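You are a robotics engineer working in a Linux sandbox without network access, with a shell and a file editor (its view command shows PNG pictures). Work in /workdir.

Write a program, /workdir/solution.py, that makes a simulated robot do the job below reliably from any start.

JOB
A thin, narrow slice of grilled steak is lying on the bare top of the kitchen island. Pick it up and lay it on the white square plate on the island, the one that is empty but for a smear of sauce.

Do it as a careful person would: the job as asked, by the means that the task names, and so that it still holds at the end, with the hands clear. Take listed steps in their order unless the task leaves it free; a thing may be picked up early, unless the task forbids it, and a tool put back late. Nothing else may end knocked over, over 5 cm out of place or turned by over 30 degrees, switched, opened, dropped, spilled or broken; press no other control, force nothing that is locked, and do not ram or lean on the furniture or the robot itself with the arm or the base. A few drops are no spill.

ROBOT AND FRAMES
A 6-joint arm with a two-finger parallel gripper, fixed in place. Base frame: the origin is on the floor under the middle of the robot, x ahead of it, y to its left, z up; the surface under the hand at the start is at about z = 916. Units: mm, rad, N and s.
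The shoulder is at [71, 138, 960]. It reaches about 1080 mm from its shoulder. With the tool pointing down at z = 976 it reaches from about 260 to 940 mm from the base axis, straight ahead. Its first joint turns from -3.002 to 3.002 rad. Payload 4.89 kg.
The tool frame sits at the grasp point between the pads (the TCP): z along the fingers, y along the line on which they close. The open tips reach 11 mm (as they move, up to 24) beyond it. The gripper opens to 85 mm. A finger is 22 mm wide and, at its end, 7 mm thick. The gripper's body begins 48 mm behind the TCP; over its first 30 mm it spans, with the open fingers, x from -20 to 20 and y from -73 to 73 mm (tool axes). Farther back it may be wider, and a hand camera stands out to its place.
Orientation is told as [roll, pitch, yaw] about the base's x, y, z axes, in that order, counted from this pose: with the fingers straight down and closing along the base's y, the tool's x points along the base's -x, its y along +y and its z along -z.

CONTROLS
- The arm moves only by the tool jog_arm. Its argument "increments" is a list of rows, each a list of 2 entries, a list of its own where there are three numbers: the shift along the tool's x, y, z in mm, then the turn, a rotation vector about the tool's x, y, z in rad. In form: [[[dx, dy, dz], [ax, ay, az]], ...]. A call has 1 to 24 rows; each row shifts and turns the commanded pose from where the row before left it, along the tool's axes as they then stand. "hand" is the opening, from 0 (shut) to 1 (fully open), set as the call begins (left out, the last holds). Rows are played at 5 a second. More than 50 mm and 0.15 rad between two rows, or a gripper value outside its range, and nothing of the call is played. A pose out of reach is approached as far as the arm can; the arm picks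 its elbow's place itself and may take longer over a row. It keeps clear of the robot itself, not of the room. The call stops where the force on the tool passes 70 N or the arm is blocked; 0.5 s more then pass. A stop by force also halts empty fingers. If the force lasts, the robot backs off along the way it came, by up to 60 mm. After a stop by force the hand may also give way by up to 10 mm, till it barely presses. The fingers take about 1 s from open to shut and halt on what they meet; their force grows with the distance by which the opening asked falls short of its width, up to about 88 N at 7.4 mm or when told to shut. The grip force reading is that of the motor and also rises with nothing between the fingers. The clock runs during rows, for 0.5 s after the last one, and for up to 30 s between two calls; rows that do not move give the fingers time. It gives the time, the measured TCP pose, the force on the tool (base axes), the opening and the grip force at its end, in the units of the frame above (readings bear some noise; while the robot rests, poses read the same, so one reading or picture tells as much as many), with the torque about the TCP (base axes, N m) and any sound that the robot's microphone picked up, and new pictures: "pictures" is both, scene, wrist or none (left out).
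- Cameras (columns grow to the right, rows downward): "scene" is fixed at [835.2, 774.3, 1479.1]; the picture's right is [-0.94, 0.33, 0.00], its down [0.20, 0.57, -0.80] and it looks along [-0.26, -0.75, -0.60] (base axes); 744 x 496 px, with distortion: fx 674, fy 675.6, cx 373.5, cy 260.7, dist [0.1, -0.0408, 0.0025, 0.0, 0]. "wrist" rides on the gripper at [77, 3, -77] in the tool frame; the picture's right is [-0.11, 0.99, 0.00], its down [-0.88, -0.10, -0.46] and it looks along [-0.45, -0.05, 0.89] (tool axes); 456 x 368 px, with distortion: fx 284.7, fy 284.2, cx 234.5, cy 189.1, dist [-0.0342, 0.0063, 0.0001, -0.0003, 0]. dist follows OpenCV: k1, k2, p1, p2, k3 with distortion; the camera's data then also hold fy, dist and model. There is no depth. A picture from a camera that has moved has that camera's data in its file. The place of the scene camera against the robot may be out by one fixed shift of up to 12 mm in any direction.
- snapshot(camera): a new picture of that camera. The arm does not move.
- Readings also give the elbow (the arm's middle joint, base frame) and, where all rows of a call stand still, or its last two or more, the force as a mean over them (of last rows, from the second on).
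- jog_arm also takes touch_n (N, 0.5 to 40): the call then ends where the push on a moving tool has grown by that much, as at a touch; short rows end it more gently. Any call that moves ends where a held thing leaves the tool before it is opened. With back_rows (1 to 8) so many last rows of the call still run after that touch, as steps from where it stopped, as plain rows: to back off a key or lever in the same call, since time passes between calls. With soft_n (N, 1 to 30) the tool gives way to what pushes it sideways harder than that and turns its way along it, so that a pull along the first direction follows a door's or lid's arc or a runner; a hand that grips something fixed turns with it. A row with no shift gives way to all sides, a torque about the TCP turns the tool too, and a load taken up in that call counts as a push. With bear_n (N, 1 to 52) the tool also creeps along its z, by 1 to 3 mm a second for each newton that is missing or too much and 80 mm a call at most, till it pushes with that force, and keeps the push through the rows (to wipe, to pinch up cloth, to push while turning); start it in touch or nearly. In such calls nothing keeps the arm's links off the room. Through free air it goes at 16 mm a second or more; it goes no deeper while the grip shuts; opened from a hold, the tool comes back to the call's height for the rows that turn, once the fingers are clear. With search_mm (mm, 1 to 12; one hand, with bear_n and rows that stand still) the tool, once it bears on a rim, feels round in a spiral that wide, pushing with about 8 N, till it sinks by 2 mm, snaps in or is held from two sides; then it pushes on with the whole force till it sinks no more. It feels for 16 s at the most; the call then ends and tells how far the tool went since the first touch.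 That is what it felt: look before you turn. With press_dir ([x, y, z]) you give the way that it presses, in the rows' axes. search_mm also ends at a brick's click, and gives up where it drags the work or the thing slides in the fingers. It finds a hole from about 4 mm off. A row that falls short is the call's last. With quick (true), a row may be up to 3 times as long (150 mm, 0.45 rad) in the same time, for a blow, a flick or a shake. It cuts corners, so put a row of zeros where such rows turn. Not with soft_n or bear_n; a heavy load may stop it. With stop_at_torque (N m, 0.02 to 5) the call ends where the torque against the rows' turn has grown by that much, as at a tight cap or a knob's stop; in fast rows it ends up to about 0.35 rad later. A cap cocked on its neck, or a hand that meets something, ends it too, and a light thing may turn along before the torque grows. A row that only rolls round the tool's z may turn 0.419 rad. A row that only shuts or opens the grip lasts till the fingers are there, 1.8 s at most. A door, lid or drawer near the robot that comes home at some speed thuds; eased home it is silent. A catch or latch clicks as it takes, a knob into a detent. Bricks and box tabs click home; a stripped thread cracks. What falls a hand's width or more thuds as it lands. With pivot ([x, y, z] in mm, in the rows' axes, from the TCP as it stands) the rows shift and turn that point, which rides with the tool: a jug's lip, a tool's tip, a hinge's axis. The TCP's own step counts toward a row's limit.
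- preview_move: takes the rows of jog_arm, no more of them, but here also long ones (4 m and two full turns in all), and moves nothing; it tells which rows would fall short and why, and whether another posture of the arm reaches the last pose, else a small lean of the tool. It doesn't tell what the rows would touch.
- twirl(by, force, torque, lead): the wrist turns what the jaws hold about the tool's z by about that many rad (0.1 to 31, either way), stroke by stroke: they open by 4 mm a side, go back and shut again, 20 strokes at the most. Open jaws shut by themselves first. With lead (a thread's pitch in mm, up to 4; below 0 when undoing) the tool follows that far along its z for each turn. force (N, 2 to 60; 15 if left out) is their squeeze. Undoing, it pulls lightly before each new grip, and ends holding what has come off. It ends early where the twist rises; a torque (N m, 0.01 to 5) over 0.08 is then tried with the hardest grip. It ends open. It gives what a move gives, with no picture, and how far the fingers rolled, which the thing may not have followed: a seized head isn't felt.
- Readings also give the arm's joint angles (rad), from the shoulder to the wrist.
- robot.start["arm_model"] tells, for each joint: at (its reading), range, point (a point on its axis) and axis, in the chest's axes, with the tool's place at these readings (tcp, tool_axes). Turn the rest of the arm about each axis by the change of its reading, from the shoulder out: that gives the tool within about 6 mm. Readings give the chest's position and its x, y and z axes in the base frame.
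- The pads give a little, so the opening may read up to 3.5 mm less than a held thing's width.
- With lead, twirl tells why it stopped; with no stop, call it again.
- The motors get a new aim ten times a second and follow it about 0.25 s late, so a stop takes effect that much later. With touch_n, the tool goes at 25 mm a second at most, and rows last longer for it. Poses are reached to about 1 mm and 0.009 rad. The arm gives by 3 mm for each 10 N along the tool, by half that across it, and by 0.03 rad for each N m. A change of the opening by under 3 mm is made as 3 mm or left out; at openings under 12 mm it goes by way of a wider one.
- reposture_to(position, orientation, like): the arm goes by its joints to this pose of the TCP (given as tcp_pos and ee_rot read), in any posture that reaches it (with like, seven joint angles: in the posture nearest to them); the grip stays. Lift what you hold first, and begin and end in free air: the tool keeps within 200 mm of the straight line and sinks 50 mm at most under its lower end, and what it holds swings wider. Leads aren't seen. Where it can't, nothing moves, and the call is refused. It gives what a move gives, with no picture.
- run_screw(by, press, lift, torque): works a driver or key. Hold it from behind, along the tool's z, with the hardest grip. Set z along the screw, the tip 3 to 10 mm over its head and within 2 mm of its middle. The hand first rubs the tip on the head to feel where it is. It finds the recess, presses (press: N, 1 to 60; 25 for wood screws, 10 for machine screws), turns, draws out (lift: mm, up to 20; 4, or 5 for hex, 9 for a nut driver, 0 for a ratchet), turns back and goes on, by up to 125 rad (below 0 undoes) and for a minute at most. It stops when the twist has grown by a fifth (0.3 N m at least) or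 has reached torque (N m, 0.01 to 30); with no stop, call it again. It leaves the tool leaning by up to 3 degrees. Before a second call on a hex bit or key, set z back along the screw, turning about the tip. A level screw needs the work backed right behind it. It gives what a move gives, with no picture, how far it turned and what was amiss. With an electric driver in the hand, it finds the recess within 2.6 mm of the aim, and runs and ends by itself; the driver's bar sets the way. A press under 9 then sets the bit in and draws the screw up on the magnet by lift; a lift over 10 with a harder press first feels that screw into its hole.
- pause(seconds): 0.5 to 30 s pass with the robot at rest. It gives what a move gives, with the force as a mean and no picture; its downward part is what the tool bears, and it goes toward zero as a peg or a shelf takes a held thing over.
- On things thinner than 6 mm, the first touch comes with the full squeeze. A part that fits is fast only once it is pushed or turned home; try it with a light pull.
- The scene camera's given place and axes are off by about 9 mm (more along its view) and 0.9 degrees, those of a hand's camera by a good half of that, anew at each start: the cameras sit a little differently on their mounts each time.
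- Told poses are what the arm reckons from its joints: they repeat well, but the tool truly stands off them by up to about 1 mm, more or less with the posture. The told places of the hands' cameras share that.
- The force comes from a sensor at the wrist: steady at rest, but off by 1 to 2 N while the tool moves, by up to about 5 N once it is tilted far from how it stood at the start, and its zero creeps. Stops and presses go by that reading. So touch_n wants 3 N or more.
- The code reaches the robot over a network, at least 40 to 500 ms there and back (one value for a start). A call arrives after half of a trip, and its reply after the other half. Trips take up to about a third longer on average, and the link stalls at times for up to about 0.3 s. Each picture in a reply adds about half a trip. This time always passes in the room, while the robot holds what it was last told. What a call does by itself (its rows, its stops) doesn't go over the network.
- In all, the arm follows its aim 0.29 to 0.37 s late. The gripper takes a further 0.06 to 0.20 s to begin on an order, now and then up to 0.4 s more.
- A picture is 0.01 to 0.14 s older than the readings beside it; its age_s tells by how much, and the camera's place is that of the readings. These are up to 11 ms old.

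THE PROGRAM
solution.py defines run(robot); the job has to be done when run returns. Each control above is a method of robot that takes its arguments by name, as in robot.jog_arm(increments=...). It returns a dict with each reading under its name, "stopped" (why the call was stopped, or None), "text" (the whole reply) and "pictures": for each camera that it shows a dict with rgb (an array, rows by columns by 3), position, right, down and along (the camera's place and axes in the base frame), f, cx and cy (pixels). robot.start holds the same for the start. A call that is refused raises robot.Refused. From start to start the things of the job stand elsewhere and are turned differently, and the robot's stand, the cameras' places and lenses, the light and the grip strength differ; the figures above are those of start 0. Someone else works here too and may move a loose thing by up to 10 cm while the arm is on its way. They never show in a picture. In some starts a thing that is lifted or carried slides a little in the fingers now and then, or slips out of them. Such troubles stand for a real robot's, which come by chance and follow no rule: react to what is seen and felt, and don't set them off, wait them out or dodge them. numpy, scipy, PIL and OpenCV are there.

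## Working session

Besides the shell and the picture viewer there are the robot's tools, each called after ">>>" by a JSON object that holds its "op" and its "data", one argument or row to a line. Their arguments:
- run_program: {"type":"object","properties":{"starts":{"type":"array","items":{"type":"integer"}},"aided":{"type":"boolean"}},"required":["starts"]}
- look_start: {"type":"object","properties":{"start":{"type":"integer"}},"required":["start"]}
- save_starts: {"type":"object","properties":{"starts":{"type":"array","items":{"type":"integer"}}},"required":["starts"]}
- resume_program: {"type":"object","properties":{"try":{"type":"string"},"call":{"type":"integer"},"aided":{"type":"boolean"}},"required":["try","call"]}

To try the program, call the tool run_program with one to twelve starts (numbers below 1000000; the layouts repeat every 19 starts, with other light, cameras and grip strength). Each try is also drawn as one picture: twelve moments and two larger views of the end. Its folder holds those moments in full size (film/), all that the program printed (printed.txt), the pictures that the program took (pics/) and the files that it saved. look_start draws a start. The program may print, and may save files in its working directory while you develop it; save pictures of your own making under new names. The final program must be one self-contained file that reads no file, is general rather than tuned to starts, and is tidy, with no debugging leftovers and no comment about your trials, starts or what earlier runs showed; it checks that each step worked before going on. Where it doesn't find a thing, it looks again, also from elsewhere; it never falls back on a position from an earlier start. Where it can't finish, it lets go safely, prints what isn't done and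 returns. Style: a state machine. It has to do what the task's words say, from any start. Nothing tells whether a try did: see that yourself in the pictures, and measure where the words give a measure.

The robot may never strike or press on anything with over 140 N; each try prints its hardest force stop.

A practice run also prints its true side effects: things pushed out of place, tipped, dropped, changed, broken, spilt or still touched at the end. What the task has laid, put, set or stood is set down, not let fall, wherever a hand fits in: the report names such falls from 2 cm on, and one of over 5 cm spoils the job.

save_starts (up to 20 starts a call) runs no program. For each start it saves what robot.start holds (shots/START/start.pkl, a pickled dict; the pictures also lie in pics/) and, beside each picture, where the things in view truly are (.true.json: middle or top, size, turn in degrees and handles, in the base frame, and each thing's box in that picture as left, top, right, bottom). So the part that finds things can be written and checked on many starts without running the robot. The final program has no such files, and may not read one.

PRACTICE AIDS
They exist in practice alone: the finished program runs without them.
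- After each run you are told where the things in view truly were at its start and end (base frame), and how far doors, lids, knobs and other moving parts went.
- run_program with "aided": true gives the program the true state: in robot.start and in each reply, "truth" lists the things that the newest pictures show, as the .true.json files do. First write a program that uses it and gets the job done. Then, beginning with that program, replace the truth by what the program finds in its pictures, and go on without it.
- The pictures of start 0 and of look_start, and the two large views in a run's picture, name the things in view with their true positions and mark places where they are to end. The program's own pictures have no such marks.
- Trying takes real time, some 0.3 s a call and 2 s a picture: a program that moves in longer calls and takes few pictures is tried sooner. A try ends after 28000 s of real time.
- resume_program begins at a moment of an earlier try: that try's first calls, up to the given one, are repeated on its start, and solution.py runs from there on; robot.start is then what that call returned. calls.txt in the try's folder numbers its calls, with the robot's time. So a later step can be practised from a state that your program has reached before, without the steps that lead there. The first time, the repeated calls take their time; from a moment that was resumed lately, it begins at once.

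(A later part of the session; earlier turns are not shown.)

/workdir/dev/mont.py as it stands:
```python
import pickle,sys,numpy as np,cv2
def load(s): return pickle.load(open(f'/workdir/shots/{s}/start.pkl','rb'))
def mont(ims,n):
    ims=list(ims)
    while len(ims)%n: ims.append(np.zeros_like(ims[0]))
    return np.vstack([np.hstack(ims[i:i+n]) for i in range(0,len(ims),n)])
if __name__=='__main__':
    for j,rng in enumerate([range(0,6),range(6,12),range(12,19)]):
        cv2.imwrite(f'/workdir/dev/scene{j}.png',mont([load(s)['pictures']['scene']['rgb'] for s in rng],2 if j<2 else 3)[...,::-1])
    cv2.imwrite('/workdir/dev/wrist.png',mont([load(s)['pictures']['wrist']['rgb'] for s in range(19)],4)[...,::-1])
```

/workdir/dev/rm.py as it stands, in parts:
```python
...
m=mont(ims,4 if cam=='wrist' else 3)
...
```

```bash
cd /workdir && diff solution.py dev/main.py && wc -l solution.py && cat solution.py
```

```text
684 solution.py
"""Lay the slice of grilled steak on the white square plate.

Pictures are redrawn as metric top views, in which the slice and the plate are
told by size, shape and colour. A state machine then picks the slice up with a
light grip, carries it low and sets it down by touch.
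Units are mm, rad and N; places are in the base frame.
"""
from collections import namedtuple
from enum import Enum, auto
from itertools import product

import cv2
import numpy as np
from scipy.spatial.transform import Rotation

# The work. The top's height is only a first guess; it is measured by touch.
NOMINAL_TOP_Z, TOP_Z_SPREAD = 916.0, 15.0
SLICE_LENGTH, SLICE_WIDTH, SLICE_MID_HEIGHT = 107.0, 53.0, 11.0
PLATE_SIDE, PLATE_FLOOR_SIDE = 213.0, 150.0
PLATE_RIM_HEIGHT, PLATE_FLOOR_HEIGHT = 25.0, 6.0

# The robot.
TOOL_DOWN = np.diag([-1.0, 1.0, -1.0])
FULL_OPENING, FINGER_WIDTH, FINGER_THICKNESS = 85.0, 22.0, 7.0
MIN_REACH, MAX_REACH = 270.0, 930.0
WORK_CENTRE, WORK_RADIUS = (600.0, 100.0), 650.0
SEARCH_GRID = [*product([500], (-300, -50, 200, 450)), *product([750], (450, 200, -50, -300))]
STILL_ROW = [[0.0, 0.0, 0.0], [0.0, 0.0, 0.0]]
MAX_ROWS, MAX_ROW_TURN = 24, 0.13

# The handling.
LOOK_HEIGHT, LOOK_SETBACK = 270.0, 80.0
HOVER_HEIGHT, CARRY_LIFT = 95.0, 46.0
FREE_STEP, CAREFUL_STEP, FEEL_STEP = 40.0, 16.0, 3.5  # mm a row
TOUCH_FORCE = 3.5
GRIP_FORCE, HELD_FORCE = 3.5, 2.0  # well under what dents soft food
GRIP_STEP, GRIP_OPENING, EMPTY_OPENING = 3.3, 40.0, 22.0
MAX_GRASPS, MAX_STATES = 8, 120

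Slice = namedtuple("Slice", "xy yaw outline score")
Plate = namedtuple("Plate", "xy yaw score")
Grasp = namedtuple("Grasp", "xy yaw opening support")


# ---------------------------------------------------------------- geometry

def distance(a, b):
    return float(np.linalg.norm(np.subtract(a, b)))


def turn_2d(yaw):
    """Matrix whose columns are the x and y axes turned by yaw."""
    c, s = np.cos(yaw), np.sin(yaw)
    return np.array([[c, -s], [s, c]])


def nearest_yaw(axis_yaw, yaw):
    """Of the two headings along an axis, the one nearer to yaw."""
    return yaw + (axis_yaw - yaw + np.pi / 2) % np.pi - np.pi / 2


def tool_axes(rpy):
    return Rotation.from_euler("xyz", rpy).as_matrix() @ TOOL_DOWN


def tip_length(opening):
    """How far the finger tips, which swing on an arc, reach beyond the TCP."""
    link = 57.0
    return 24.0 - link + np.sqrt(link ** 2 - (opening / 2 - 6.0) ** 2)


def within_reach(xy):
    reach = np.linalg.norm(xy, axis=-1)
    return (reach > MIN_REACH) & (reach < MAX_REACH)


def square_radius(plate, xy):
    """Distance from the plate's middle, measured so that its rim is equally far all round."""
    return np.abs((xy - plate.xy) @ turn_2d(plate.yaw)).max(-1)


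def surface_height(plate, xy):
    """Height of the plate's surface over the top at xy; zero beside the plate."""
    radii = [PLATE_FLOOR_SIDE / 2, PLATE_SIDE / 2 - 8, PLATE_SIDE / 2 + 3]
    heights = [PLATE_FLOOR_HEIGHT, PLATE_RIM_HEIGHT, PLATE_RIM_HEIGHT]
    return np.interp(square_radius(plate, xy), radii, heights, right=0.0)


# ------------------------------------------------------------------ pictures

def disc(diameter):
    size = int(diameter) | 1
    return cv2.getStructuringElement(cv2.MORPH_ELLIPSE, (size, size))


def best_of(finds, min_score, passes):
    """The finds that pass the test, best first and one for each place."""
    best = []
    for find in sorted(finds, key=lambda one: -one.score):
        if (find.score > min_score and all(distance(find.xy, other.xy) > 60 for other in best)
                and passes(find)):
            best.append(find)
    return best


class View:
    """One camera's picture, with the fingers masked out."""

    def __init__(self, reading, camera):
        picture = reading["pictures"][camera]
        self.rgb = np.asarray(picture["rgb"], np.float32)
        self.position = np.asarray(picture["position"], float)
        self.axes = np.array([picture[k] for k in ("right", "down", "along")], float)
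        self.focal = np.array([picture["f"], picture.get("fy", picture["f"])])
        self.middle = np.array([picture["cx"], picture["cy"]])
        self.dist = picture.get("dist", np.zeros(5))
        self.clear = np.ones(self.rgb.shape[:2], np.uint8)
        self.mask_fingers(reading)

    def mask_fingers(self, reading):
        pad, tip = reading["opening"] / 2, tip_length(reading["opening"])
        finger = np.array([*product((-14, 14), (pad - 4, pad + 14), [tip + 2]),
                           *product((-18, 18), (pad - 6, pad + 34), [-35])])
        for side in (-1, 1):
            corners = reading["tcp_pos"] + finger * [1, side, 1] @ tool_axes(reading["ee_rot"]).T
            pixels, ahead = self.project(corners)
            if ahead.sum() >= 3:
                cv2.fillConvexPoly(self.clear, cv2.convexHull(pixels[ahead].astype(np.int32)), 0)

    def project(self, points):
        """Pixels of these points, and whether each lies ahead of the camera."""
        local = (points - self.position) @ self.axes.T
        depth = np.maximum(local[..., 2], 1.0)
        x, y = local[..., 0] / depth, local[..., 1] / depth
        r2 = np.minimum(x * x + y * y, 3.0)
        k1, k2, p1, p2, k3 = self.dist
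        radial = 1 + r2 * (k1 + r2 * (k2 + r2 * k3))
        bent = np.stack([x * radial + 2 * p1 * x * y + p2 * (r2 + 2 * x * x),
                         y * radial + 2 * p2 * x * y + p1 * (r2 + 2 * y * y)], -1)
        return bent * self.focal + self.middle, (local[..., 2] > 1.0) & (r2 < 3.0)

    def slant(self, xy, z):
        """How far the line of sight through a point runs sideways for each mm of height."""
        return (xy - self.position[:2]) / (z - self.position[2])


class TopView:
    """A square patch of the level plane at height z, as a view shows it; scale is mm a pixel."""

    def __init__(self, view, centre, radius, z, scale, yaw=0.0):
        self.centre, self.scale, self.turn = np.asarray(centre, float), scale, turn_2d(yaw)
        self.half = int(radius / scale)
        steps = np.arange(2 * self.half + 1)
        self.xy = self.to_base(np.stack(np.meshgrid(steps, steps), -1))
        pixels, ahead = view.project(np.dstack([self.xy, np.full(self.xy.shape[:2], z)]))
        pixels = np.where(ahead[..., None], pixels, -10).astype(np.float32)
        self.rgb = cv2.remap(view.rgb, pixels, None, cv2.INTER_LINEAR,
                             borderMode=cv2.BORDER_REPLICATE)
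        self.seen = cv2.remap(view.clear, pixels, None, cv2.INTER_NEAREST)
        self.tone = np.log(self.rgb[..., 0] + self.rgb[..., 1] + 12)

    def to_base(self, pixels):
        return self.centre + (np.asarray(pixels) - self.half) * self.scale @ self.turn.T

    def fill(self, outline):
        """Mask of what lies within an outline given in the base frame."""
        pixels = np.round((outline - self.centre) @ self.turn / self.scale + self.half)
        return cv2.fillPoly(np.zeros_like(self.seen), [pixels.astype(np.int32)], 1)

    def blur(self, image, width):
        return cv2.GaussianBlur(image, (0, 0), width / self.scale)

    def steepness(self):
        """Change of the tone for each mm."""
        return np.hypot(*np.gradient(self.blur(self.tone, self.scale), self.scale))


# ------------------------------------------------------------ seeing the slice

def looks_grilled(top, piece):
    """Whether a shape stands out from a pale ground and is, from end to end, dark,
    brown but not red, and mottled unlike a shadow."""
    body = top.fill(piece.outline)
    fringe = cv2.dilate(body, disc(6 / top.scale))
    if top.seen[fringe > body].mean() < 0.9:
        return False
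    around = (cv2.dilate(body, disc(36 / top.scale)) > fringe) & (top.seen > 0)
    darkness = np.percentile(top.tone[around], 60) - top.tone
    redness = (top.rgb[..., 0] + 2) / (top.rgb[..., 1] + 2)
    redness = redness / np.percentile(redness[around], 40)
    if (np.percentile(redness[body > 0], 75) > 2.1
            or np.percentile(darkness[around], 65) > 0.45 * np.median(darkness[body > 0])):
        return False
    mottle = np.abs(top.tone - top.blur(top.tone, 4))
    core = cv2.erode(body, disc(14 / top.scale)) > 0
    thirds = np.array_split(np.argsort(top.xy[core] @ turn_2d(piece.yaw)[:, 0]), 3)
    return all(np.median(darkness[core][third]) > 0.4 and np.median(redness[core][third]) > 1.09
               and mottle[core][third].mean() > 0.06 for third in thirds)


def measure_slice(top, steepness, contour):
    """The Slice that a blob would be, scored by size and crispness; None if misshapen."""
    short, long = np.sort(cv2.minAreaRect(contour)[1]) * top.scale
    if not (0.77 < long / SLICE_LENGTH < 1.35 and 0.7 < short / SLICE_WIDTH < 1.6
            and long > 1.25 * short
            and cv2.contourArea(contour) * top.scale ** 2 > 0.7 * long * short):
        return None
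    sharpness = np.minimum(steepness[contour[:, 0, 1], contour[:, 0, 0]] / 0.12, 1).mean()
    misfit = (np.log(long / SLICE_LENGTH) / 0.14) ** 2 + (np.log(short / SLICE_WIDTH) / 0.35) ** 2
    hull = cv2.convexHull(contour)
    moments = cv2.moments(hull)
    middle = np.array([moments["m10"], moments["m01"]]) / moments["m00"]
    yaw = 0.5 * np.arctan2(2 * moments["mu11"], moments["mu20"] - moments["mu02"])
    return Slice(top.to_base(middle), yaw, top.to_base(hull[:, 0]), sharpness * np.exp(-misfit / 2))


def dark_blobs(top, tone):
    """Contours of the stout patches where tone is low, at one threshold after another."""
    tone = cv2.medianBlur(tone, 3)
    for level in np.arange(*np.percentile(tone, [0.05, 99]), 0.08):
        dark = ((tone < level) & (top.seen > 0)).astype(np.uint8)
        dark = cv2.morphologyEx(dark, cv2.MORPH_CLOSE, disc(5 / top.scale))
        for spot in cv2.findContours(dark, cv2.RETR_LIST, cv2.CHAIN_APPROX_SIMPLE)[0]:
            if cv2.contourArea(spot) * top.scale ** 2 < 0.25 * SLICE_LENGTH * SLICE_WIDTH:
                cv2.drawContours(dark, [spot], 0, 1, -1)  # fills glints on the glaze
        dark = cv2.morphologyEx(dark, cv2.MORPH_OPEN, disc(28 / top.scale))  # drops cutlery
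        yield from cv2.findContours(dark, cv2.RETR_LIST, cv2.CHAIN_APPROX_NONE)[0]


def find_slices(view, centre, radius, z, min_score):
    """Dark brown oblongs of the slice's size around centre, the likeliest first."""
    top = TopView(view, centre, radius, z, 1.25 if radius < WORK_RADIUS else 2.0)
    red, green, blue = np.moveaxis(top.rgb + 6, -1, 0)
    # Brightness tells meat from sauce; colour tells it from shadow and steel.
    tones = top.tone, np.log(green + blue), top.blur(3 * np.log(green / red), top.scale)
    steepness = top.steepness()
    found = [measure_slice(top, steepness, contour)
             for tone in tones for contour in dark_blobs(top, tone)]
    found = [piece for piece in found if piece and within_reach(piece.xy)]
    return best_of(found, min_score, lambda piece: looks_grilled(top, piece))


def slice_offset(view, hand_xy, yaw, z):
    """Where the slice between the fingers has its middle, as (along, across) from the TCP,
    judged by the end that faces the wrist camera. None if no such end shows."""
    top = TopView(view, hand_xy, 95, z, 1.0, yaw)
    tone = cv2.medianBlur(np.log(top.rgb.sum(-1) + 20), 5)
    tone = tone[:, :top.half - round(FINGER_WIDTH / 2) - 2]
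    margin, stub = 12, 18
    pattern = np.ones((round(SLICE_WIDTH) + 2 * margin, margin + stub), np.float32)
    pattern[margin:-margin, margin:] = 0
    match = cv2.matchTemplate(tone, top.blur(pattern, 2), cv2.TM_CCOEFF_NORMED)
    row, column = np.unravel_index(match.argmax(), match.shape)
    patch = tone[row:row + pattern.shape[0], column:column + pattern.shape[1]]
    contrast = np.median(patch[pattern > 0]) - np.median(patch[pattern == 0])
    if match.max() < 0.5 or contrast < 0.3:
        return None
    return np.array([column + margin + SLICE_LENGTH / 2, row + len(pattern) // 2]) - top.half


# ------------------------------------------------------------ seeing the plate

def rim_scores(top):
    """For a plate centred on each pixel and square to the top view: the share of its rim
    that runs along an edge, less a penalty for what is in view and does not."""
    short, straight, slack = (int(mm / top.scale) | 1 for mm in (16, 0.8 * PLATE_SIDE, 9))
    shift = round(PLATE_SIDE / 2 / top.scale)

    def two_sides(colour, seen):
        across, along = (np.abs(cv2.blur(slope, (short, 1))).max(-1)
                         for slope in np.gradient(colour, top.scale, axis=(0, 1)))
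        edge = np.clip((across - 3 * along - 0.003) / 0.012, 0, 1)
        line = cv2.blur((1.25 * edge - 0.25) * seen, (straight, 1), borderType=cv2.BORDER_CONSTANT)
        line = 0.8 * cv2.dilate(line, np.ones((slack, 1), np.uint8)) + 0.2 * line
        line = np.pad(line, ((shift, shift), (0, 0)))
        return line[:-2 * shift] + line[2 * shift:]

    images = top.blur(np.log(top.rgb + 20), 1.5), cv2.erode(top.seen, disc(5))
    return (two_sides(*images) + two_sides(*map(cv2.transpose, images)).T) / 4


def looks_like_plate(view, plate, z):
    """Whether a square is paler than its surroundings, with a patch of sauce on its floor."""
    top = TopView(view, plate.xy, 0.65 * PLATE_SIDE, z, 3.0, plate.yaw)
    out = square_radius(plate, top.xy) / (PLATE_SIDE / 2)
    floor, wall, around = (top.rgb[part & (top.seen > 0)] + 5
                           for part in (out < 0.7, (out > 0.55) & (out < 0.92), out > 1.1))
    if min(len(floor), len(wall), len(around)) < 100:
        return False
    whiteness = floor[:, 2] / floor[:, 0]
    sauce = np.mean(whiteness < 0.9 * np.percentile(whiteness, 80))
    return np.percentile(wall[:, 2], 70) > 1.05 * np.percentile(around[:, 2], 70) and sauce > 0.03


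def fit_rim(view, centre, radius, z, yaw, scale):
    """The best place for a plate with this yaw, within reach and within radius of centre."""
    top = TopView(view, centre, radius + 0.6 * PLATE_SIDE, z, scale, yaw)
    allowed = within_reach(top.xy) & (np.linalg.norm(top.xy - centre, axis=-1) <= radius)
    scores = rim_scores(top) * allowed
    row, column = np.unravel_index(scores.argmax(), scores.shape)
    return Plate(top.to_base([column, row]), yaw, scores[row, column])


def find_plates(view, centre, radius, z, min_score):
    """Square plates around centre, the likeliest first."""
    rough = [fit_rim(view, centre, radius, z, yaw, 2.5) for yaw in np.radians(range(0, 90, 3))]
    fine = [max((fit_rim(view, guess.xy, 12, z, guess.yaw + change, 1.5)
                 for change in np.radians(range(-2, 3))), key=lambda plate: plate.score)
            for guess in best_of(rough, 0.8 * min_score, lambda p: looks_like_plate(view, p, z))]
    return best_of(fine, min_score, lambda p: looks_like_plate(view, p, z))


# ------------------------------------------------------------ choosing a grasp

def plan_grasp(view, piece, plate, top_z):
    """A grasp across the slice, as central and as wide open as its neighbours allow."""
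< truncated lines 319-323 >
...cross = np.moveaxis((top.xy - piece.xy) @ top.turn, -1, 0)
    gaps = (15.0, 10.0, 6.0)

    def rate(shift, right_gap, left_gap):
        outer = SLICE_WIDTH / 2 + FINGER_THICKNESS + 4
        swept = ((np.abs(along - shift) < FINGER_WIDTH / 2 + 3) & ~own
                 & (across > -outer - right_gap) & (across < outer + left_gap))
        support = heights[swept].max()
        cost = (clutter[swept].sum() / 15 + support + (shift / 8) ** 2
                + ((gaps[0] - right_gap) / 6) ** 2 + ((gaps[0] - left_gap) / 6) ** 2)
        xy = piece.xy + top.turn @ [shift, (left_gap - right_gap) / 2]
        return cost, Grasp(xy, piece.yaw, SLICE_WIDTH + left_gap + right_gap, support)

    options = [rate(*choice) for choice in product(range(-20, 21, 5), gaps, gaps)]
    return min(options, key=lambda option: option[0])[1]


# ------------------------------------------------------------------- the arm

class Interrupted(Exception):
    """A move was stopped short of its goal."""


class Unfinished(Exception):
    """The job cannot be brought to its end."""


class Arm:
    """Straight moves of the downward-pointing tool, and the latest readings."""

    def __init__(self, robot):
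        self.robot = robot
        self.reading = dict(robot.start)

    @property
    def xy(self):
        return np.array(self.reading["tcp_pos"][:2])

    @property
    def z(self):
        return self.reading["tcp_pos"][2]

    @property
    def yaw(self):
        return self.reading["ee_rot"][2]

    @property
    def opening(self):
        return self.reading["opening"]

    @property
    def tip_z(self):
        return self.z - tip_length(self.opening)

    @property
    def holding(self):
        return self.reading["finger_force"] > HELD_FORCE and self.opening > EMPTY_OPENING

    def look(self, camera):
        self.reading["pictures"] = self.robot.snapshot(camera=camera)["pictures"]
        return View(self.reading, camera)

    def jog(self, rows, **options):
        """Play the rows; returns why they were stopped, or None."""
        for first in range(0, len(rows), MAX_ROWS):
            self.reading.update(
                self.robot.jog_arm(increments=rows[first:first + MAX_ROWS], **options))
            if self.reading["stopped"]:
                break
        return self.reading["stopped"]

    def rows_to(self, xy, z, yaw, step):
        axes = tool_axes(self.reading["ee_rot"])
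        shift = np.array([*xy, z]) - self.reading["tcp_pos"]
        turn = Rotation.from_matrix(axes.T @ tool_axes([0, 0, yaw])).as_rotvec()
        count = int(max(np.linalg.norm(shift) / step, np.linalg.norm(turn) / MAX_ROW_TURN)) + 1
        rows = []
        for _ in range(count):
            rows.append([(axes.T @ shift / count).tolist(), (turn / count).tolist()])
            axes = axes @ Rotation.from_rotvec(turn / count).as_matrix()
        return rows

    def move(self, xy, z, yaw, step=FREE_STEP):
        stopped = self.jog(self.rows_to(xy, z, yaw, step))
        if stopped:
            raise Interrupted(stopped)

    def rise_to(self, z, step=FREE_STEP):
        if self.z < z - 3:
            self.move(self.xy, z, self.yaw, step)

    def feel_down(self, lowest_z):
        """Sink slowly; returns whether something stopped the tool on its way."""
        rows = self.rows_to(self.xy, lowest_z, self.yaw, FEEL_STEP)
        return bool(self.jog(rows, touch_n=TOUCH_FORCE))

    def set_opening(self, opening):
        self.jog([STILL_ROW] * 2, hand=float(np.clip(opening / FULL_OPENING, 0, 1)))

    def squeeze(self):
        """Shut step by step up to the grip force; returns whether something is held."""
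        asked = min(self.opening, SLICE_WIDTH)
        while asked > EMPTY_OPENING:
            asked = min(asked, self.opening) - GRIP_STEP
            self.set_opening(asked)
            if self.reading["finger_force"] >= GRIP_FORCE:
                break
        return self.holding


# --------------------------------------------------------- the state machine

class State(Enum):
    FIND_PLATE = auto()
    FIND_SLICE = auto()
    AIM = auto()
    STRADDLE = auto()
    GRIP = auto()
    LIFT = auto()
    CARRY = auto()
    SET_DOWN = auto()
    RELEASE = auto()
    RECOVER = auto()
    DONE = auto()


class Job:
    """Each state's method does its step, checks it and returns the next state. Every try
    ends by finding the plate and the slice anew; the job is done when one lies on the other."""

    def __init__(self, robot):
        self.robot = robot
        self.arm = Arm(robot)
        self.top_z = NOMINAL_TOP_Z
        self.plate = None
        self.plate_slant = None    # how the plate's measured place depends on top_z
        self.plate_in_scene = None  # its place by the scene camera, to notice it being moved
        self.piece = None
        self.grasp = None
        self.grasps = 0
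        self.hang = None           # how far the held slice's underside is below the TCP

    def run(self):
        steps = {
            State.FIND_PLATE: self.find_plate, State.FIND_SLICE: self.find_slice,
            State.AIM: self.aim, State.STRADDLE: self.straddle, State.GRIP: self.grip,
            State.LIFT: self.lift, State.CARRY: self.carry, State.SET_DOWN: self.set_down,
            State.RELEASE: self.release, State.RECOVER: self.recover,
        }
        state = State.FIND_PLATE
        for _ in range(MAX_STATES):
            print(f"{self.arm.reading['t']:6.1f} s  {state.name}")
            if state is State.DONE:
                return
            try:
                state = steps[state]()
            except (Interrupted, self.robot.Refused) as reason:
                state = self.retry(f"a move did not finish ({reason})")
        raise Unfinished("too many steps had to be repeated")

    @staticmethod
    def retry(reason, state=State.RECOVER):
        print(f"          {reason}")
        return state

    # Looking

    def look_down_at(self, xy):
        """A wrist view of xy from high up."""
        z = self.top_z + LOOK_HEIGHT
        stand = np.subtract(xy, [LOOK_SETBACK, 0])
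        reach = np.linalg.norm(stand)
        stand = stand * np.clip(reach, MIN_REACH + 40, MAX_REACH - 100) / reach
        self.arm.rise_to(z)
        if distance(stand, self.arm.xy) > 25:
            self.arm.move(stand, z, 0.0)
        return self.arm.look("wrist")

    def guesses(self, last, find, height, min_score):
        """Places to look for a thing: where it was last, where the scene camera suggests,
        and failing that all over the arm's reach."""
        if last:
            yield last.xy
        tried = []
        for place in SEARCH_GRID:
            view = self.arm.look("scene")
            for seen in find(view, WORK_CENTRE, WORK_RADIUS, self.top_z + height, min_score)[:2]:
                if all(distance(seen.xy, xy) > 30 for xy in tried):
                    tried.append(seen.xy)
                    yield seen.xy
            yield np.array(place, float)

    def follow_plate(self):
        """Bring the plate's place up to date by what has changed for the scene camera."""
        view, z = self.arm.look("scene"), NOMINAL_TOP_Z + PLATE_RIM_HEIGHT
        before = self.plate_in_scene
        if before is None:
            self.plate_in_scene = next(iter(find_plates(view, self.plate.xy, 70, z, 0.55)), None)
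            return
        unmoved = fit_rim(view, before.xy, 6, z, before.yaw, 1.5).score
        if unmoved > 0.8:
            return
        for now in find_plates(view, before.xy, 130, z, max(0.5, unmoved + 0.15))[:1]:
            print("          the plate has moved")
            self.plate = now._replace(xy=self.plate.xy + now.xy - before.xy)
            self.plate_in_scene = now

    def see_slice(self, view, near):
        """The slice in a wrist view, measured at the height of what it lies on."""
        z = self.top_z + SLICE_MID_HEIGHT
        found = find_slices(view, near, 190, z, 0.4)
        if found and self.bed_height(found[0]) > 2:
            found = find_slices(view, found[0].xy, 110, z + self.bed_height(found[0]), 0.4) or found
        return found[0] if found else None

    def bed_height(self, piece):
        """Mean height over the top of what the slice lies on."""
        spine = piece.xy + np.outer(np.linspace(-0.45, 0.45, 9) * SLICE_LENGTH,
                                    turn_2d(piece.yaw)[:, 0])
        return surface_height(self.plate, spine).mean()

    def offset_in_hand(self, underside_z):
        arm = self.arm
        return slice_offset(arm.look("wrist"), arm.xy, arm.yaw, underside_z + SLICE_MID_HEIGHT)

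    def still_held(self):
        """Whether the slice is in the hand; a grip gone slack is drawn up first."""
        return self.arm.holding or self.arm.squeeze()

    # States

    def find_plate(self):
        z = self.top_z + PLATE_RIM_HEIGHT
        for guess in self.guesses(self.plate, find_plates, PLATE_RIM_HEIGHT, 0.5):
            view = self.look_down_at(guess)
            for plate in find_plates(view, guess, 170, z, 0.65):
                self.plate, self.plate_slant = plate, view.slant(plate.xy, z)
                if distance(plate.xy, guess) > 60:
                    return self.retry("a second look from right above it", State.FIND_PLATE)
                self.plate_in_scene = None
                self.follow_plate()
                return State.FIND_SLICE
        raise Unfinished("the plate was not found")

    def find_slice(self):
        for guess in self.guesses(self.piece, find_slices, SLICE_MID_HEIGHT, 0.15):
            piece = self.see_slice(self.look_down_at(guess), guess)
            if piece:
                self.piece = piece
                if distance(piece.xy, guess) > 60:
                    return self.retry("a second look from right above it", State.FIND_SLICE)
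                on_plate = square_radius(self.plate, piece.outline).max() < PLATE_FLOOR_SIDE / 2 + 8
                return State.DONE if on_plate else State.AIM
        raise Unfinished("the slice was not found")

    def aim(self):
        """Hover over the slice, measure it from close by and choose the grasp."""
        arm = self.arm
        yaw = nearest_yaw(self.piece.yaw, np.clip(arm.yaw, -0.3, 0.3))
        arm.move(self.piece.xy, self.top_z + HOVER_HEIGHT + self.bed_height(self.piece), yaw)
        self.follow_plate()
        view = arm.look("wrist")
        piece = self.see_slice(view, arm.xy)
        if piece is None:
            return self.retry("the slice does not show under the hand", State.FIND_SLICE)
        self.piece = piece._replace(yaw=nearest_yaw(piece.yaw, yaw))
        if distance(piece.xy, arm.xy) > 20 or abs(self.piece.yaw - yaw) > 0.25:
            return self.retry("the slice is not where it was seen", State.AIM)
        self.grasp = plan_grasp(view, self.piece, self.plate, self.top_z)
        return State.STRADDLE

    def straddle(self):
        """Lower the open fingers on both sides of the slice until their tips touch."""
        arm, grasp = self.arm, self.grasp
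        self.grasps += 1
        if self.grasps > MAX_GRASPS:
            raise Unfinished("the slice could not be taken and carried")
        bed = self.bed_height(self.piece)
        top_level = self.top_z + tip_length(grasp.opening)
        arm.set_opening(grasp.opening)
        arm.move(grasp.xy, top_level + bed + PLATE_RIM_HEIGHT + TOP_Z_SPREAD, grasp.yaw, CAREFUL_STEP)
        if not arm.feel_down(top_level - TOP_Z_SPREAD - 5):
            return self.retry("the fingers felt no surface")
        felt_z = arm.tip_z
        if felt_z > NOMINAL_TOP_Z + TOP_Z_SPREAD + grasp.support:
            return self.retry("the fingers were stopped too high")
        top_z = felt_z if grasp.support == 0 else self.top_z
        offset = self.offset_in_hand(top_z + bed)
        planned = (self.piece.xy - grasp.xy) @ turn_2d(grasp.yaw)
        if offset is None or np.any(np.abs(offset - planned) > [22, 16]):
            return self.retry("the slice does not lie between the fingers as planned")
        self.plate = self.plate._replace(xy=self.plate.xy + self.plate_slant * (top_z - self.top_z))
        self.top_z = top_z
        return State.GRIP

    def grip(self):
        arm = self.arm
        # The tips reach farther as they shut; they are to end just clear of the surface.
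        arm.move(arm.xy, arm.tip_z + tip_length(GRIP_OPENING) + 1.0, arm.yaw)
        if not arm.squeeze():
            return self.retry("the fingers shut on nothing")
        self.hang = arm.z - self.top_z - surface_height(self.plate, self.piece.outline).min()
        return State.LIFT

    def lift(self):
        self.arm.rise_to(self.top_z + self.hang + CARRY_LIFT, CAREFUL_STEP / 2)
        return State.CARRY if self.still_held() else self.retry("the slice did not come along")

    def carry(self):
        """Bring the slice's middle over the plate's middle, and see that it is there."""
        arm = self.arm
        self.follow_plate()
        offset = self.offset_in_hand(arm.z - self.hang)
        along = 0.0 if offset is None else offset[0]
        goal = self.plate.xy - turn_2d(arm.yaw) @ [along, 0]
        if distance(goal, arm.xy) < 8:
            return State.SET_DOWN
        arm.move(goal, self.top_z + self.hang + CARRY_LIFT, arm.yaw, CAREFUL_STEP)
        return State.CARRY if self.still_held() else self.retry("the slice has left the hand")

    def set_down(self):
        arm = self.arm
        resting_z = self.top_z + PLATE_FLOOR_HEIGHT + self.hang
        if not arm.feel_down(resting_z - 30):
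            return self.retry("the plate was not felt")
        if arm.z > resting_z + 10 and arm.holding:
            return self.retry("the slice was stopped above the plate's floor", State.LIFT)
        return State.RELEASE

    def release(self):
        """Open the fingers and draw them straight up."""
        arm = self.arm
        if self.piece:
            self.piece = self.piece._replace(xy=arm.xy)
        if arm.opening < SLICE_WIDTH + 8:
            arm.set_opening(SLICE_WIDTH + 16)
        arm.rise_to(self.top_z + HOVER_HEIGHT, CAREFUL_STEP)
        arm.set_opening(FULL_OPENING)
        return State.FIND_PLATE

    def recover(self):
        """After a mishap, first put down whatever is still held."""
        if self.arm.holding:
            self.arm.feel_down(self.top_z)
        return State.RELEASE

    def let_go(self):
        """Leave the hand empty and clear of the work, as far as the arm can move."""
        try:
            self.recover()
            self.release()
            self.arm.rise_to(self.top_z + LOOK_HEIGHT)
        except (Interrupted, self.robot.Refused) as reason:
            print(f"The hand could not be drawn clear ({reason}).")


def run(robot):
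    job = Job(robot)
    try:
        job.run()
        print("Done: the slice lies on the plate and the hand is clear.")
    except Unfinished as reason:
        job.let_go()
        print(f"Not done: the slice has not been laid on the plate; {reason}.")
```

```bash
cd /workdir && ls runs/009_start3 runs/009_start3/pics | head -100; cat runs/009_start3/printed.txt; cat dev/harness.py; cat dev/mk.sh; cat dev/rm.py
```

```text
runs/009_start3:
calls.txt
calls_log.txt
film
film.png
log.pkl
pics
printed.txt
solution.py

runs/009_start3/pics:
000_scene.json
000_scene.png
000_wrist.json
000_wrist.png
001_scene.json
001_scene.png
004_wrist.json
004_wrist.png
005_scene.json
005_scene.png
006_scene.json
006_scene.png
008_wrist.json
008_wrist.png
011_scene.json
011_scene.png
012_wrist.json
012_wrist.png
017_wrist.json
017_wrist.png
034_scene.json
034_scene.png
035_scene.json
035_scene.png
039_wrist.json
039_wrist.png
040_scene.json
040_scene.png
041_scene.json
041_scene.png
043_wrist.json
043_wrist.png
046_wrist.json
046_wrist.png
049_wrist.json
049_wrist.png
050_scene.json
050_scene.png
052_wrist.json
052_wrist.png
053_scene.json
053_scene.png
055_wrist.json
055_wrist.png
056_scene.json
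056_scene.png
058_wrist.json
058_wrist.png
059_scene.json
059_scene.png
061_wrist.json
061_wrist.png
064_wrist.json
064_wrist.png
065_scene.json
065_scene.png
066_wrist.json
066_wrist.png
068_scene.json
068_scene.png
069_wrist.json
069_wrist.png
074_wrist.json
074_wrist.png
080_wrist.json
080_wrist.png
081_scene.json
081_scene.png
083_wrist.json
083_wrist.png
085_scene.json
085_scene.png
086_wrist.json
086_wrist.png
089_wrist.json
089_wrist.png
092_scene.json
092_scene.png
093_wrist.json
093_wrist.png
096_wrist.json
096_wrist.png
099_scene.json
099_scene.png
100_wrist.json
100_wrist.png
104_wrist.json
104_wrist.png
110_wrist.json
SCENARIO 3 put [-145, -20, 88]
FIND_PLATE FIND_SLICE AIM STRADDLE GRIP LIFT CARRY STAGED [604.0, 450.0, 916.0] [739.0, 389.0, 919.0] [386.0, 367.0, 914.0]
FIND_PLATE FIND_SLICE <a second look from right above it>
FIND_SLICE AIM STRADDLE <the slice does not lie between the fingers as planned>
RECOVER RELEASE FIND_PLATE FIND_SLICE AIM <the slice does not show under the hand>
FIND_SLICE AIM <the slice does not show under the hand>
FIND_SLICE AIM STRADDLE <the slice does not lie between the fingers as planned>
RECOVER RELEASE FIND_PLATE FIND_SLICE AIM <the slice does not show under the hand>
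FIND_SLICE AIM <the slice does not show under the hand>
FIND_SLICE AIM <the slice does not show under the hand>
FIND_SLICE AIM <the slice does not show under the hand>
FIND_SLICE AIM <the slice does not show under the hand>
FIND_SLICE AIM STRADDLE GRIP <the fingers shut on nothing>
RECOVER RELEASE FIND_PLATE FIND_SLICE AIM <the slice does not show under the hand>
FIND_SLICE AIM <the slice does not show under the hand>
FIND_SLICE AIM STRADDLE GRIP <the fingers shut on nothing>
RECOVER RELEASE FIND_PLATE FIND_SLICE AIM <the slice does not show under the hand>
FIND_SLICE AIM STRADDLE GRIP <the fingers shut on nothing>
RECOVER RELEASE FIND_PLATE FIND_SLICE AIM STRADDLE GRIP <the fingers shut on nothing>
RECOVER RELEASE FIND_PLATE FIND_SLICE AIM STRADDLE GRIP <the fingers shut on nothing>
RECOVER RELEASE FIND_PLATE FIND_SLICE AIM STRADDLE GRIP <the fingers shut on nothing>
RECOVER RELEASE FIND_PLATE FIND_SLICE AIM STRADDLE NOT DONE the slice could not be taken and carried


# ======================= TEST HARNESS (development only) =======================
import pickle
LAYOUTS=[(531,301),(487,443),(518,390),(497,355),(553,342),(468,392),(564,369),(511,391),(499,393),(590,297),(529,287),(554,380),(507,360),(457,467),(551,358),(513,356),(528,309),(523,339),(532,284)]
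SCEN=__SCEN__
class Spy:
    def __init__(s,r):
        s.r=r; s.start=r.start; s.Refused=r.Refused; s.T={}; s.log=[]; s.hook=None; s.note(r.start,'start')
    def note(s,d,what):
        tr=d.get('truth') or []; tr=tr if isinstance(tr,list) else tr['things']
        for t in tr:
            if t['name']!='fork' or t['centre'][1]>250: s.T[t['name']]=t
        s.log.append((what,d))
        with open('calls_log.txt','a') as f:
            print(len(s.log)-1,what,d.get('tcp_pos'),d.get('ee_rot',[0,0,0])[2],d.get('contact_force'),d.get('opening'),d.get('finger_force'),(d.get('stopped') or '')[:70],[t['centre'] for t in tr if 'grilled' in t['name']] if d.get('pictures') else '',file=f)
        return d
    def snapshot(s,camera): return s.note(s.r.snapshot(camera=camera),camera)
    def jog_arm(s,**k): return s.note(s.r.jog_arm(**k),'jog')
class Staged(Exception): pass
def run(robot):
    spy=Spy(robot); c=np.array(spy.T['small grilled steak']['centre'][:2])
    lay=int(np.argmin([distance(c,l) for l in LAYOUTS])); kind,*a=SCEN[lay]; print('SCENARIO',lay,kind,a)
    P=spy.T['square plate']; pxy=np.array(P['centre'][:2]); pyaw=(np.radians(P['yaw'])+np.pi/4)%(np.pi/2)-np.pi/4
    job=Job(spy); arm=job.arm
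    def once(name,f):
        orig=getattr(job,name); n=[0]
        def g():
            n[0]+=1
            return f(orig) if n[0]==1 else orig()
        setattr(job,name,g)
    if kind in('put','fork'):
        def f(orig):
            if kind=='put': xy=pxy+turn_2d(pyaw)@a[:2]; yaw=pyaw+np.radians(a[2])
            else:
                F=spy.T['fork']; yaw=nearest_yaw(np.radians(F['yaw']),0); n=turn_2d(yaw)[:,1]; n=n*np.sign(n[0]); xy=F['centre'][:2]+n*a[0]
            arm.move(xy,arm.z,yaw,12); arm.feel_down(job.top_z+job.hang-5); arm.set_opening(58); arm.rise_to(job.top_z+200); arm.set_opening(85); arm.move([450,100],job.top_z+270,0); raise Staged
        once('carry',f)
        try: job.run()
        except Staged: pass
        spy.snapshot('scene'); print('STAGED',spy.T['small grilled steak']['centre'],spy.T['square plate']['centre'],spy.T.get('fork',{}).get('centre'))
        job=Job(spy); job.arm.reading=arm.reading
    elif kind=='drop':
        def f(orig):
            arm.move(pxy+turn_2d(pyaw)@a[:2],arm.z,arm.yaw+np.radians(a[2]),16); w=arm.opening; arm.set_opening(58); arm.set_opening(w)
            if a[3]: raise Interrupted('staged slip')
            return State.CARRY if job.still_held() else job.retry('staged silent slip')
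        once('carry',f)
    elif kind=='plate':
        def f(orig):
            r=orig(); job.plate=job.plate._replace(xy=job.plate.xy+a[1:]); job.plate_in_scene=job.plate_in_scene._replace(xy=job.plate_in_scene.xy+a[1:]); return r
        once(a[0],f)
    elif kind=='slice':
        def f(orig):
            r=orig(); d=np.array(a[1:]); job.piece=job.piece._replace(xy=job.piece.xy+d,outline=job.piece.outline+d)
            if job.grasp: job.grasp=job.grasp._replace(xy=job.grasp.xy+d)
            return r
        once(a[0],f)
    elif kind=='blind':
        snap=spy.snapshot
        def blind(camera):
            d=snap(camera)
            if camera=='scene': d['pictures']['scene']['rgb']=d['pictures']['scene']['rgb']*0+30
            return d
        spy.snapshot=blind
    try: job.run(); print('DONE')
    except Unfinished as e: job.let_go(); print('NOT DONE',e)
    finally: pickle.dump(spy.log,open('log.pkl','wb'))
#!/bin/bash
cd /workdir
python - "$1" <<'P'
import sys
s=open('dev/main.py').read().replace('''print(f"{self.arm.reading['t']:6.1f} s  {state.name}")''','print(state.name,end=" ")').replace('print(f"          {reason}")','print(f"<{reason}>")')
open('solution.py','w').write(s+open('dev/harness.py').read().replace('__SCEN__',sys.argv[1]))
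P
import sys,glob,cv2,numpy as np
sys.path.insert(0,'/workdir/dev')
from mont import mont
d=sys.argv[1]; cam=sys.argv[2] if len(sys.argv)>2 else 'wrist'
ims=[]
for f in sorted(glob.glob(f'/workdir/runs/{d}*/pics/*_{cam}.png')):
    im=cv2.imread(f); cv2.putText(im,f.split('/')[-1][:3],(5,20),0,.6,(255,255,0),2); ims.append(im)
m=mont(ims,4 if cam=='wrist' else 3)
s=min(1,1500/m.shape[1]); cv2.imwrite('/workdir/dev/m.png',cv2.resize(m,None,fx=s,fy=s,interpolation=cv2.INTER_AREA))
```

```bash
cd /workdir && sed -n 314,326p solution.py; cat runs/009_start3/calls_log.txt | sed -n 28,140p; python dev/rm.py 009_start3 wrist; python -c "
import cv2; print(cv2.imread('/workdir/dev/m.png').shape)"
```

```text
def plan_grasp(view, piece, plate, top_z):
    """A grasp across the slice, as central and as wide open as its neighbours allow."""
    top = TopView(view, piece.xy, 70, top_z + SLICE_MID_HEIGHT, 1.0, piece.yaw)
    heights = surface_height(plate, top.xy)
    own = cv2.dilate(top.fill(piece.outline), disc(12)) > 0
    clutter = (top.steepness() > 0.04) & (top.seen > 0) & (heights == 0) & ~own
    along, across = np.moveaxis((top.xy - piece.xy) @ top.turn, -1, 0)
    gaps = (15.0, 10.0, 6.0)

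    def rate(shift, right_gap, left_gap):
        outer = SLICE_WIDTH / 2 + FINGER_THICKNESS + 4
        swept = ((np.abs(along - shift) < FINGER_WIDTH / 2 + 3) & ~own
27 scene None 0 None None None  [[604.0, 450.0, 916.0]]
28 scene None 0 None None None  [[604.0, 450.0, 916.0]]
29 jog [450.9, 99.9, 1185.9] 0.004 [-0.7, 0.2, -0.4] 85.3 0.1  
30 jog [645.4, 386.0, 1184.7] -0.004 [0.7, 0.1, -0.4] 85.3 0.1  
31 wrist None 0 None None None  [[604.0, 450.0, 916.0]]
32 scene None 0 None None None  [[604.0, 450.0, 916.0]]
33 scene None 0 None None None  [[604.0, 450.0, 916.0]]
34 jog [511.6, 449.8, 1185.9] 0.004 [0.3, 0.1, -0.5] 85.3 0.1  
35 wrist None 0 None None None  [[604.0, 450.0, 916.0]]
36 jog [807.1, 186.0, 1187.1] 0.004 [-0.1, 0.2, 0.1] 85.3 0.1  
37 wrist None 0 None None None  [[604.0, 450.0, 916.0]]
38 jog [419.4, -298.4, 1189.3] -0.004 [-0.2, 0.1, -0.6] 85.3 0.2  
39 wrist None 0 None None None  [[604.0, 450.0, 916.0]]
40 scene None 0 None None None  [[604.0, 450.0, 916.0]]
41 jog [419.5, -51.2, 1186.0] -0.004 [-0.4, 0.1, -0.4] 85.3 0.0  
42 wrist None 0 None None None  [[604.0, 450.0, 916.0]]
43 scene None 0 None None None  [[604.0, 450.0, 916.0]]
44 jog [418.5, 200.9, 1186.4] 0.004 [0.6, 0.7, -0.3] 85.3 0.1  
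45 wrist None 0 None None None  [[604.0, 450.0, 916.0]]
46 scene None 0 None None None  [[604.0, 450.0, 916.0]]
47 jog [419.7, 450.4, 1185.8] 0.003 [-0.1, 0.0, -0.9] 85.3 0.0  
48 wrist None 0 None None None  [[604.0, 450.0, 916.0]]
49 scene None 0 None None None  [[604.0, 450.0, 916.0]]
50 jog [670.9, 449.2, 1185.8] -0.004 [-0.1, -0.1, -0.9] 85.3 0.1  
51 wrist None 0 None None None  [[604.0, 450.0, 916.0]]
52 jog [520.1, 444.8, 1184.6] 0.003 [0.2, -0.3, -0.3] 85.3 0.0  
53 wrist None 0 None None None  [[604.0, 450.0, 916.0]]
54 scene None 0 None None None  [[604.0, 450.0, 916.0]]
55 wrist None 0 None None None  [[604.0, 450.0, 916.0]]
56 jog [593.8, 443.1, 1011.6] 0.995 [0.5, -0.4, -0.1] 85.3 0.0  
57 scene None 0 None None None  [[604.0, 450.0, 916.0]]
58 wrist None 0 None None None  [[604.0, 450.0, 916.0]]
59 jog [593.8, 443.1, 1011.6] 0.995 [0.2, -0.4, 0.3] 85.3 0.0  
60 jog [594.6, 432.8, 967.9] 1.157 [0.6, 0.0, -0.6] 85.3 0.0  
61 jog [594.6, 432.9, 942.3] 1.155 [0.0, 0.4, 0.2] 85.3 0.1 stopped in row 10: the force on the tool changed by as much as was ask 
62 wrist None 0 None None None  [[604.0, 450.0, 916.0]]
63 jog [594.8, 432.8, 1011.0] 1.155 [-0.2, 0.1, -0.3] 85.3 0.1  
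64 jog [594.9, 432.8, 1010.9] 1.155 [-0.5, 0.1, -0.5] 85.3 0.0  
65 jog [593.3, 432.8, 1186.3] 1.155 [0.4, 0.1, -0.2] 85.3 0.0  
66 jog [643.2, 386.9, 1185.6] 0.0 [0.0, -0.1, 0.0] 85.3 0.1  
67 wrist None 0 None None None  [[604.0, 450.0, 916.0]]
68 scene None 0 None None None  [[604.0, 450.0, 916.0]]
69 jog [513.3, 432.1, 1185.9] 0.002 [0.0, -0.5, -0.9] 85.3 0.0  
70 wrist None 0 None None None  [[604.0, 450.0, 916.0]]
71 jog [593.8, 442.1, 1011.2] 1.079 [0.6, 0.0, 0.0] 85.3 0.1  
72 scene None 0 None None None  [[604.0, 450.0, 916.0]]
73 wrist None 0 None None None  [[604.0, 450.0, 916.0]]
74 jog [593.3, 442.3, 1186.7] 1.077 [0.3, 0.1, -0.1] 85.3 0.0  
75 jog [512.7, 442.7, 1185.1] -0.003 [0.5, -0.3, -0.9] 85.3 0.1  
76 wrist None 0 None None None  [[604.0, 450.0, 916.0]]
77 jog [592.5, 442.3, 1011.0] 1.063 [-0.3, 0.2, -1.1] 85.3 0.0  
78 scene None 0 None None None  [[604.0, 450.0, 916.0]]
79 wrist None 0 None None None  [[604.0, 450.0, 916.0]]
80 jog [591.8, 442.3, 1186.2] 1.061 [-0.2, -0.4, -1.2] 85.3 0.0  
81 jog [513.1, 441.8, 1185.9] 0.001 [0.3, 0.3, -1.0] 85.3 0.0  
82 wrist None 0 None None None  [[604.0, 450.0, 916.0]]
83 jog [592.4, 443.2, 1010.4] 1.053 [0.7, -0.3, -0.2] 85.3 0.1  
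84 scene None 0 None None None  [[604.0, 450.0, 916.0]]
85 wrist None 0 None None None  [[604.0, 450.0, 916.0]]
86 jog [592.2, 443.3, 1010.5] 1.051 [0.4, -0.1, -0.3] 85.3 0.1  
87 jog [595.9, 432.6, 967.5] 1.18 [0.2, 0.7, 0.0] 85.3 0.0  
88 jog [595.9, 432.6, 943.1] 1.178 [-0.2, 0.9, 0.4] 85.3 0.0 stopped in row 10: the force on the tool changed by as much as was ask 
89 wrist None 0 None None None  [[604.0, 450.0, 916.0]]
90 jog [595.5, 432.6, 1010.7] 1.18 [0.4, -0.1, -1.0] 85.3 0.1  
91 jog [595.5, 432.6, 1010.6] 1.18 [0.1, 0.1, -0.6] 85.3 0.0  
92 jog [594.9, 432.6, 1186.2] 1.18 [0.6, -0.1, -0.9] 85.3 0.0  
93 jog [644.6, 386.1, 1186.0] 0.002 [0.1, -0.4, -0.1] 85.3 0.0  
94 wrist None 0 None None None  [[604.0, 450.0, 916.0]]
95 scene None 0 None None None  [[604.0, 450.0, 916.0]]
96 jog [515.0, 433.2, 1186.6] 0.004 [-0.5, -0.1, -0.7] 85.3 0.0  
97 wrist None 0 None None None  [[604.0, 450.0, 916.0]]
98 jog [592.5, 442.1, 1010.9] 1.07 [0.3, -0.3, 0.1] 85.3 0.0  
99 scene None 0 None None None  [[604.0, 450.0, 916.0]]
100 wrist None 0 None None None  [[604.0, 450.0, 916.0]]
101 jog [591.5, 441.9, 1186.1] 1.066 [0.4, 0.1, -1.0] 85.3 0.0  
102 jog [513.7, 442.8, 1185.4] 0.0 [-0.2, 0.7, -0.5] 85.3 0.1  
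103 wrist None 0 None None None  [[604.0, 450.0, 916.0]]
104 jog [593.0, 443.2, 1011.3] 1.074 [0.1, -0.2, 0.2] 85.3 0.1  
105 scene None 0 None None None  [[604.0, 450.0, 916.0]]
106 wrist None 0 None None None  [[604.0, 450.0, 916.0]]
107 jog [591.7, 442.5, 1186.1] 1.07 [0.4, -0.3, 0.2] 85.3 0.0  
108 jog [513.0, 443.2, 1185.4] 0.003 [1.0, 0.5, -0.1] 85.3 0.0  
109 wrist None 0 None None None  [[604.0, 450.0, 916.0]]
110 jog [591.7, 443.2, 1010.3] 1.067 [-0.2, 0.5, 0.0] 85.3 0.0  
111 scene None 0 None None None  [[604.0, 450.0, 916.0]]
112 wrist None 0 None None None  [[604.0, 450.0, 916.0]]
113 jog [591.7, 442.9, 1186.3] 1.065 [0.1, -0.3, -0.4] 85.3 0.1  
114 jog [513.8, 443.0, 1186.7] -0.004 [0.5, 0.3, -0.3] 85.3 0.1  
115 wrist None 0 None None None  [[604.0, 450.0, 916.0]]
116 jog [592.0, 442.9, 1010.6] 1.077 [0.4, -0.3, 0.1] 85.3 0.1  
117 scene None 0 None None None  [[604.0, 450.0, 916.0]]
118 wrist None 0 None None None  [[604.0, 450.0, 916.0]]
119 jog [590.8, 443.5, 1186.6] 1.073 [0.1, -0.4, -0.8] 85.3 0.1  
120 jog [513.0, 442.7, 1186.0] 0.002 [0.8, 0.2, -0.6] 85.3 0.1  
121 wrist None 0 None None None  [[604.0, 450.0, 916.0]]
122 jog [593.3, 442.7, 1010.8] 1.063 [0.6, 0.6, 0.5] 85.3 0.0  
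123 scene None 0 None None None  [[604.0, 450.0, 916.0]]
124 wrist None 0 None None None  [[604.0, 450.0, 916.0]]
125 jog [592.4, 443.9, 1186.0] 1.07 [-0.2, 0.0, -1.4] 85.3 0.1  
126 jog [513.1, 443.3, 1185.7] -0.007 [0.8, -0.3, -1.1] 85.3 0.0  
127 wrist None 0 None None None  [[604.0, 450.0, 916.0]]
128 jog [592.9, 442.3, 1011.9] 1.063 [0.9, 0.7, 0.0] 85.3 0.1  
129 scene None 0 None None None  [[604.0, 450.0, 916.0]]
130 wrist None 0 None None None  [[604.0, 450.0, 916.0]]
131 jog [592.7, 442.4, 1011.9] 1.061 [1.0, 0.3, 0.6] 85.3 0.1  
132 jog [595.6, 432.4, 966.9] 1.194 [0.3, -0.6, -0.8] 85.3 0.1  
133 jog [595.1, 432.6, 941.9] 1.194 [0.3, 0.6, -0.2] 85.3 0.1 stopped in row 9: the force on the tool changed by as much as was aske 
134 wrist None 0 None None None  [[604.0, 450.0, 916.0]]
135 jog [595.5, 432.3, 955.5] 1.194 [0.1, 0.0, -0.5] 85.3 0.0  
136 jog [595.5, 432.4, 955.6] 1.194 [0.0, -0.2, -0.1] 50.4 0.0  
137 jog [595.5, 432.4, 955.6] 1.194 [-0.1, -0.1, -0.1] 46.3 0.0  
138 jog [595.5, 432.4, 955.6] 1.194 [-0.1, 0.0, -0.1] 43.3 0.1  
139 jog [595.5, 432.4, 955.6] 1.194 [0.1, 0.1, 0.0] 40.5 0.0  
(5145, 1500, 3)
```

View /workdir/dev/m.png

```text
read_image /workdir/dev/m.png failed: ret.returncode=1, ret.stderr=b'convert: the picture is 1500x5145 pixels; each side may be at most 4096\n'
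```

```bash
cd /workdir && python -c "
import cv2; m=cv2.imread('/workdir/dev/m.png'); cv2.imwrite('/workdir/dev/m.png',m[300:1520])"
```

```text
(no output)
```

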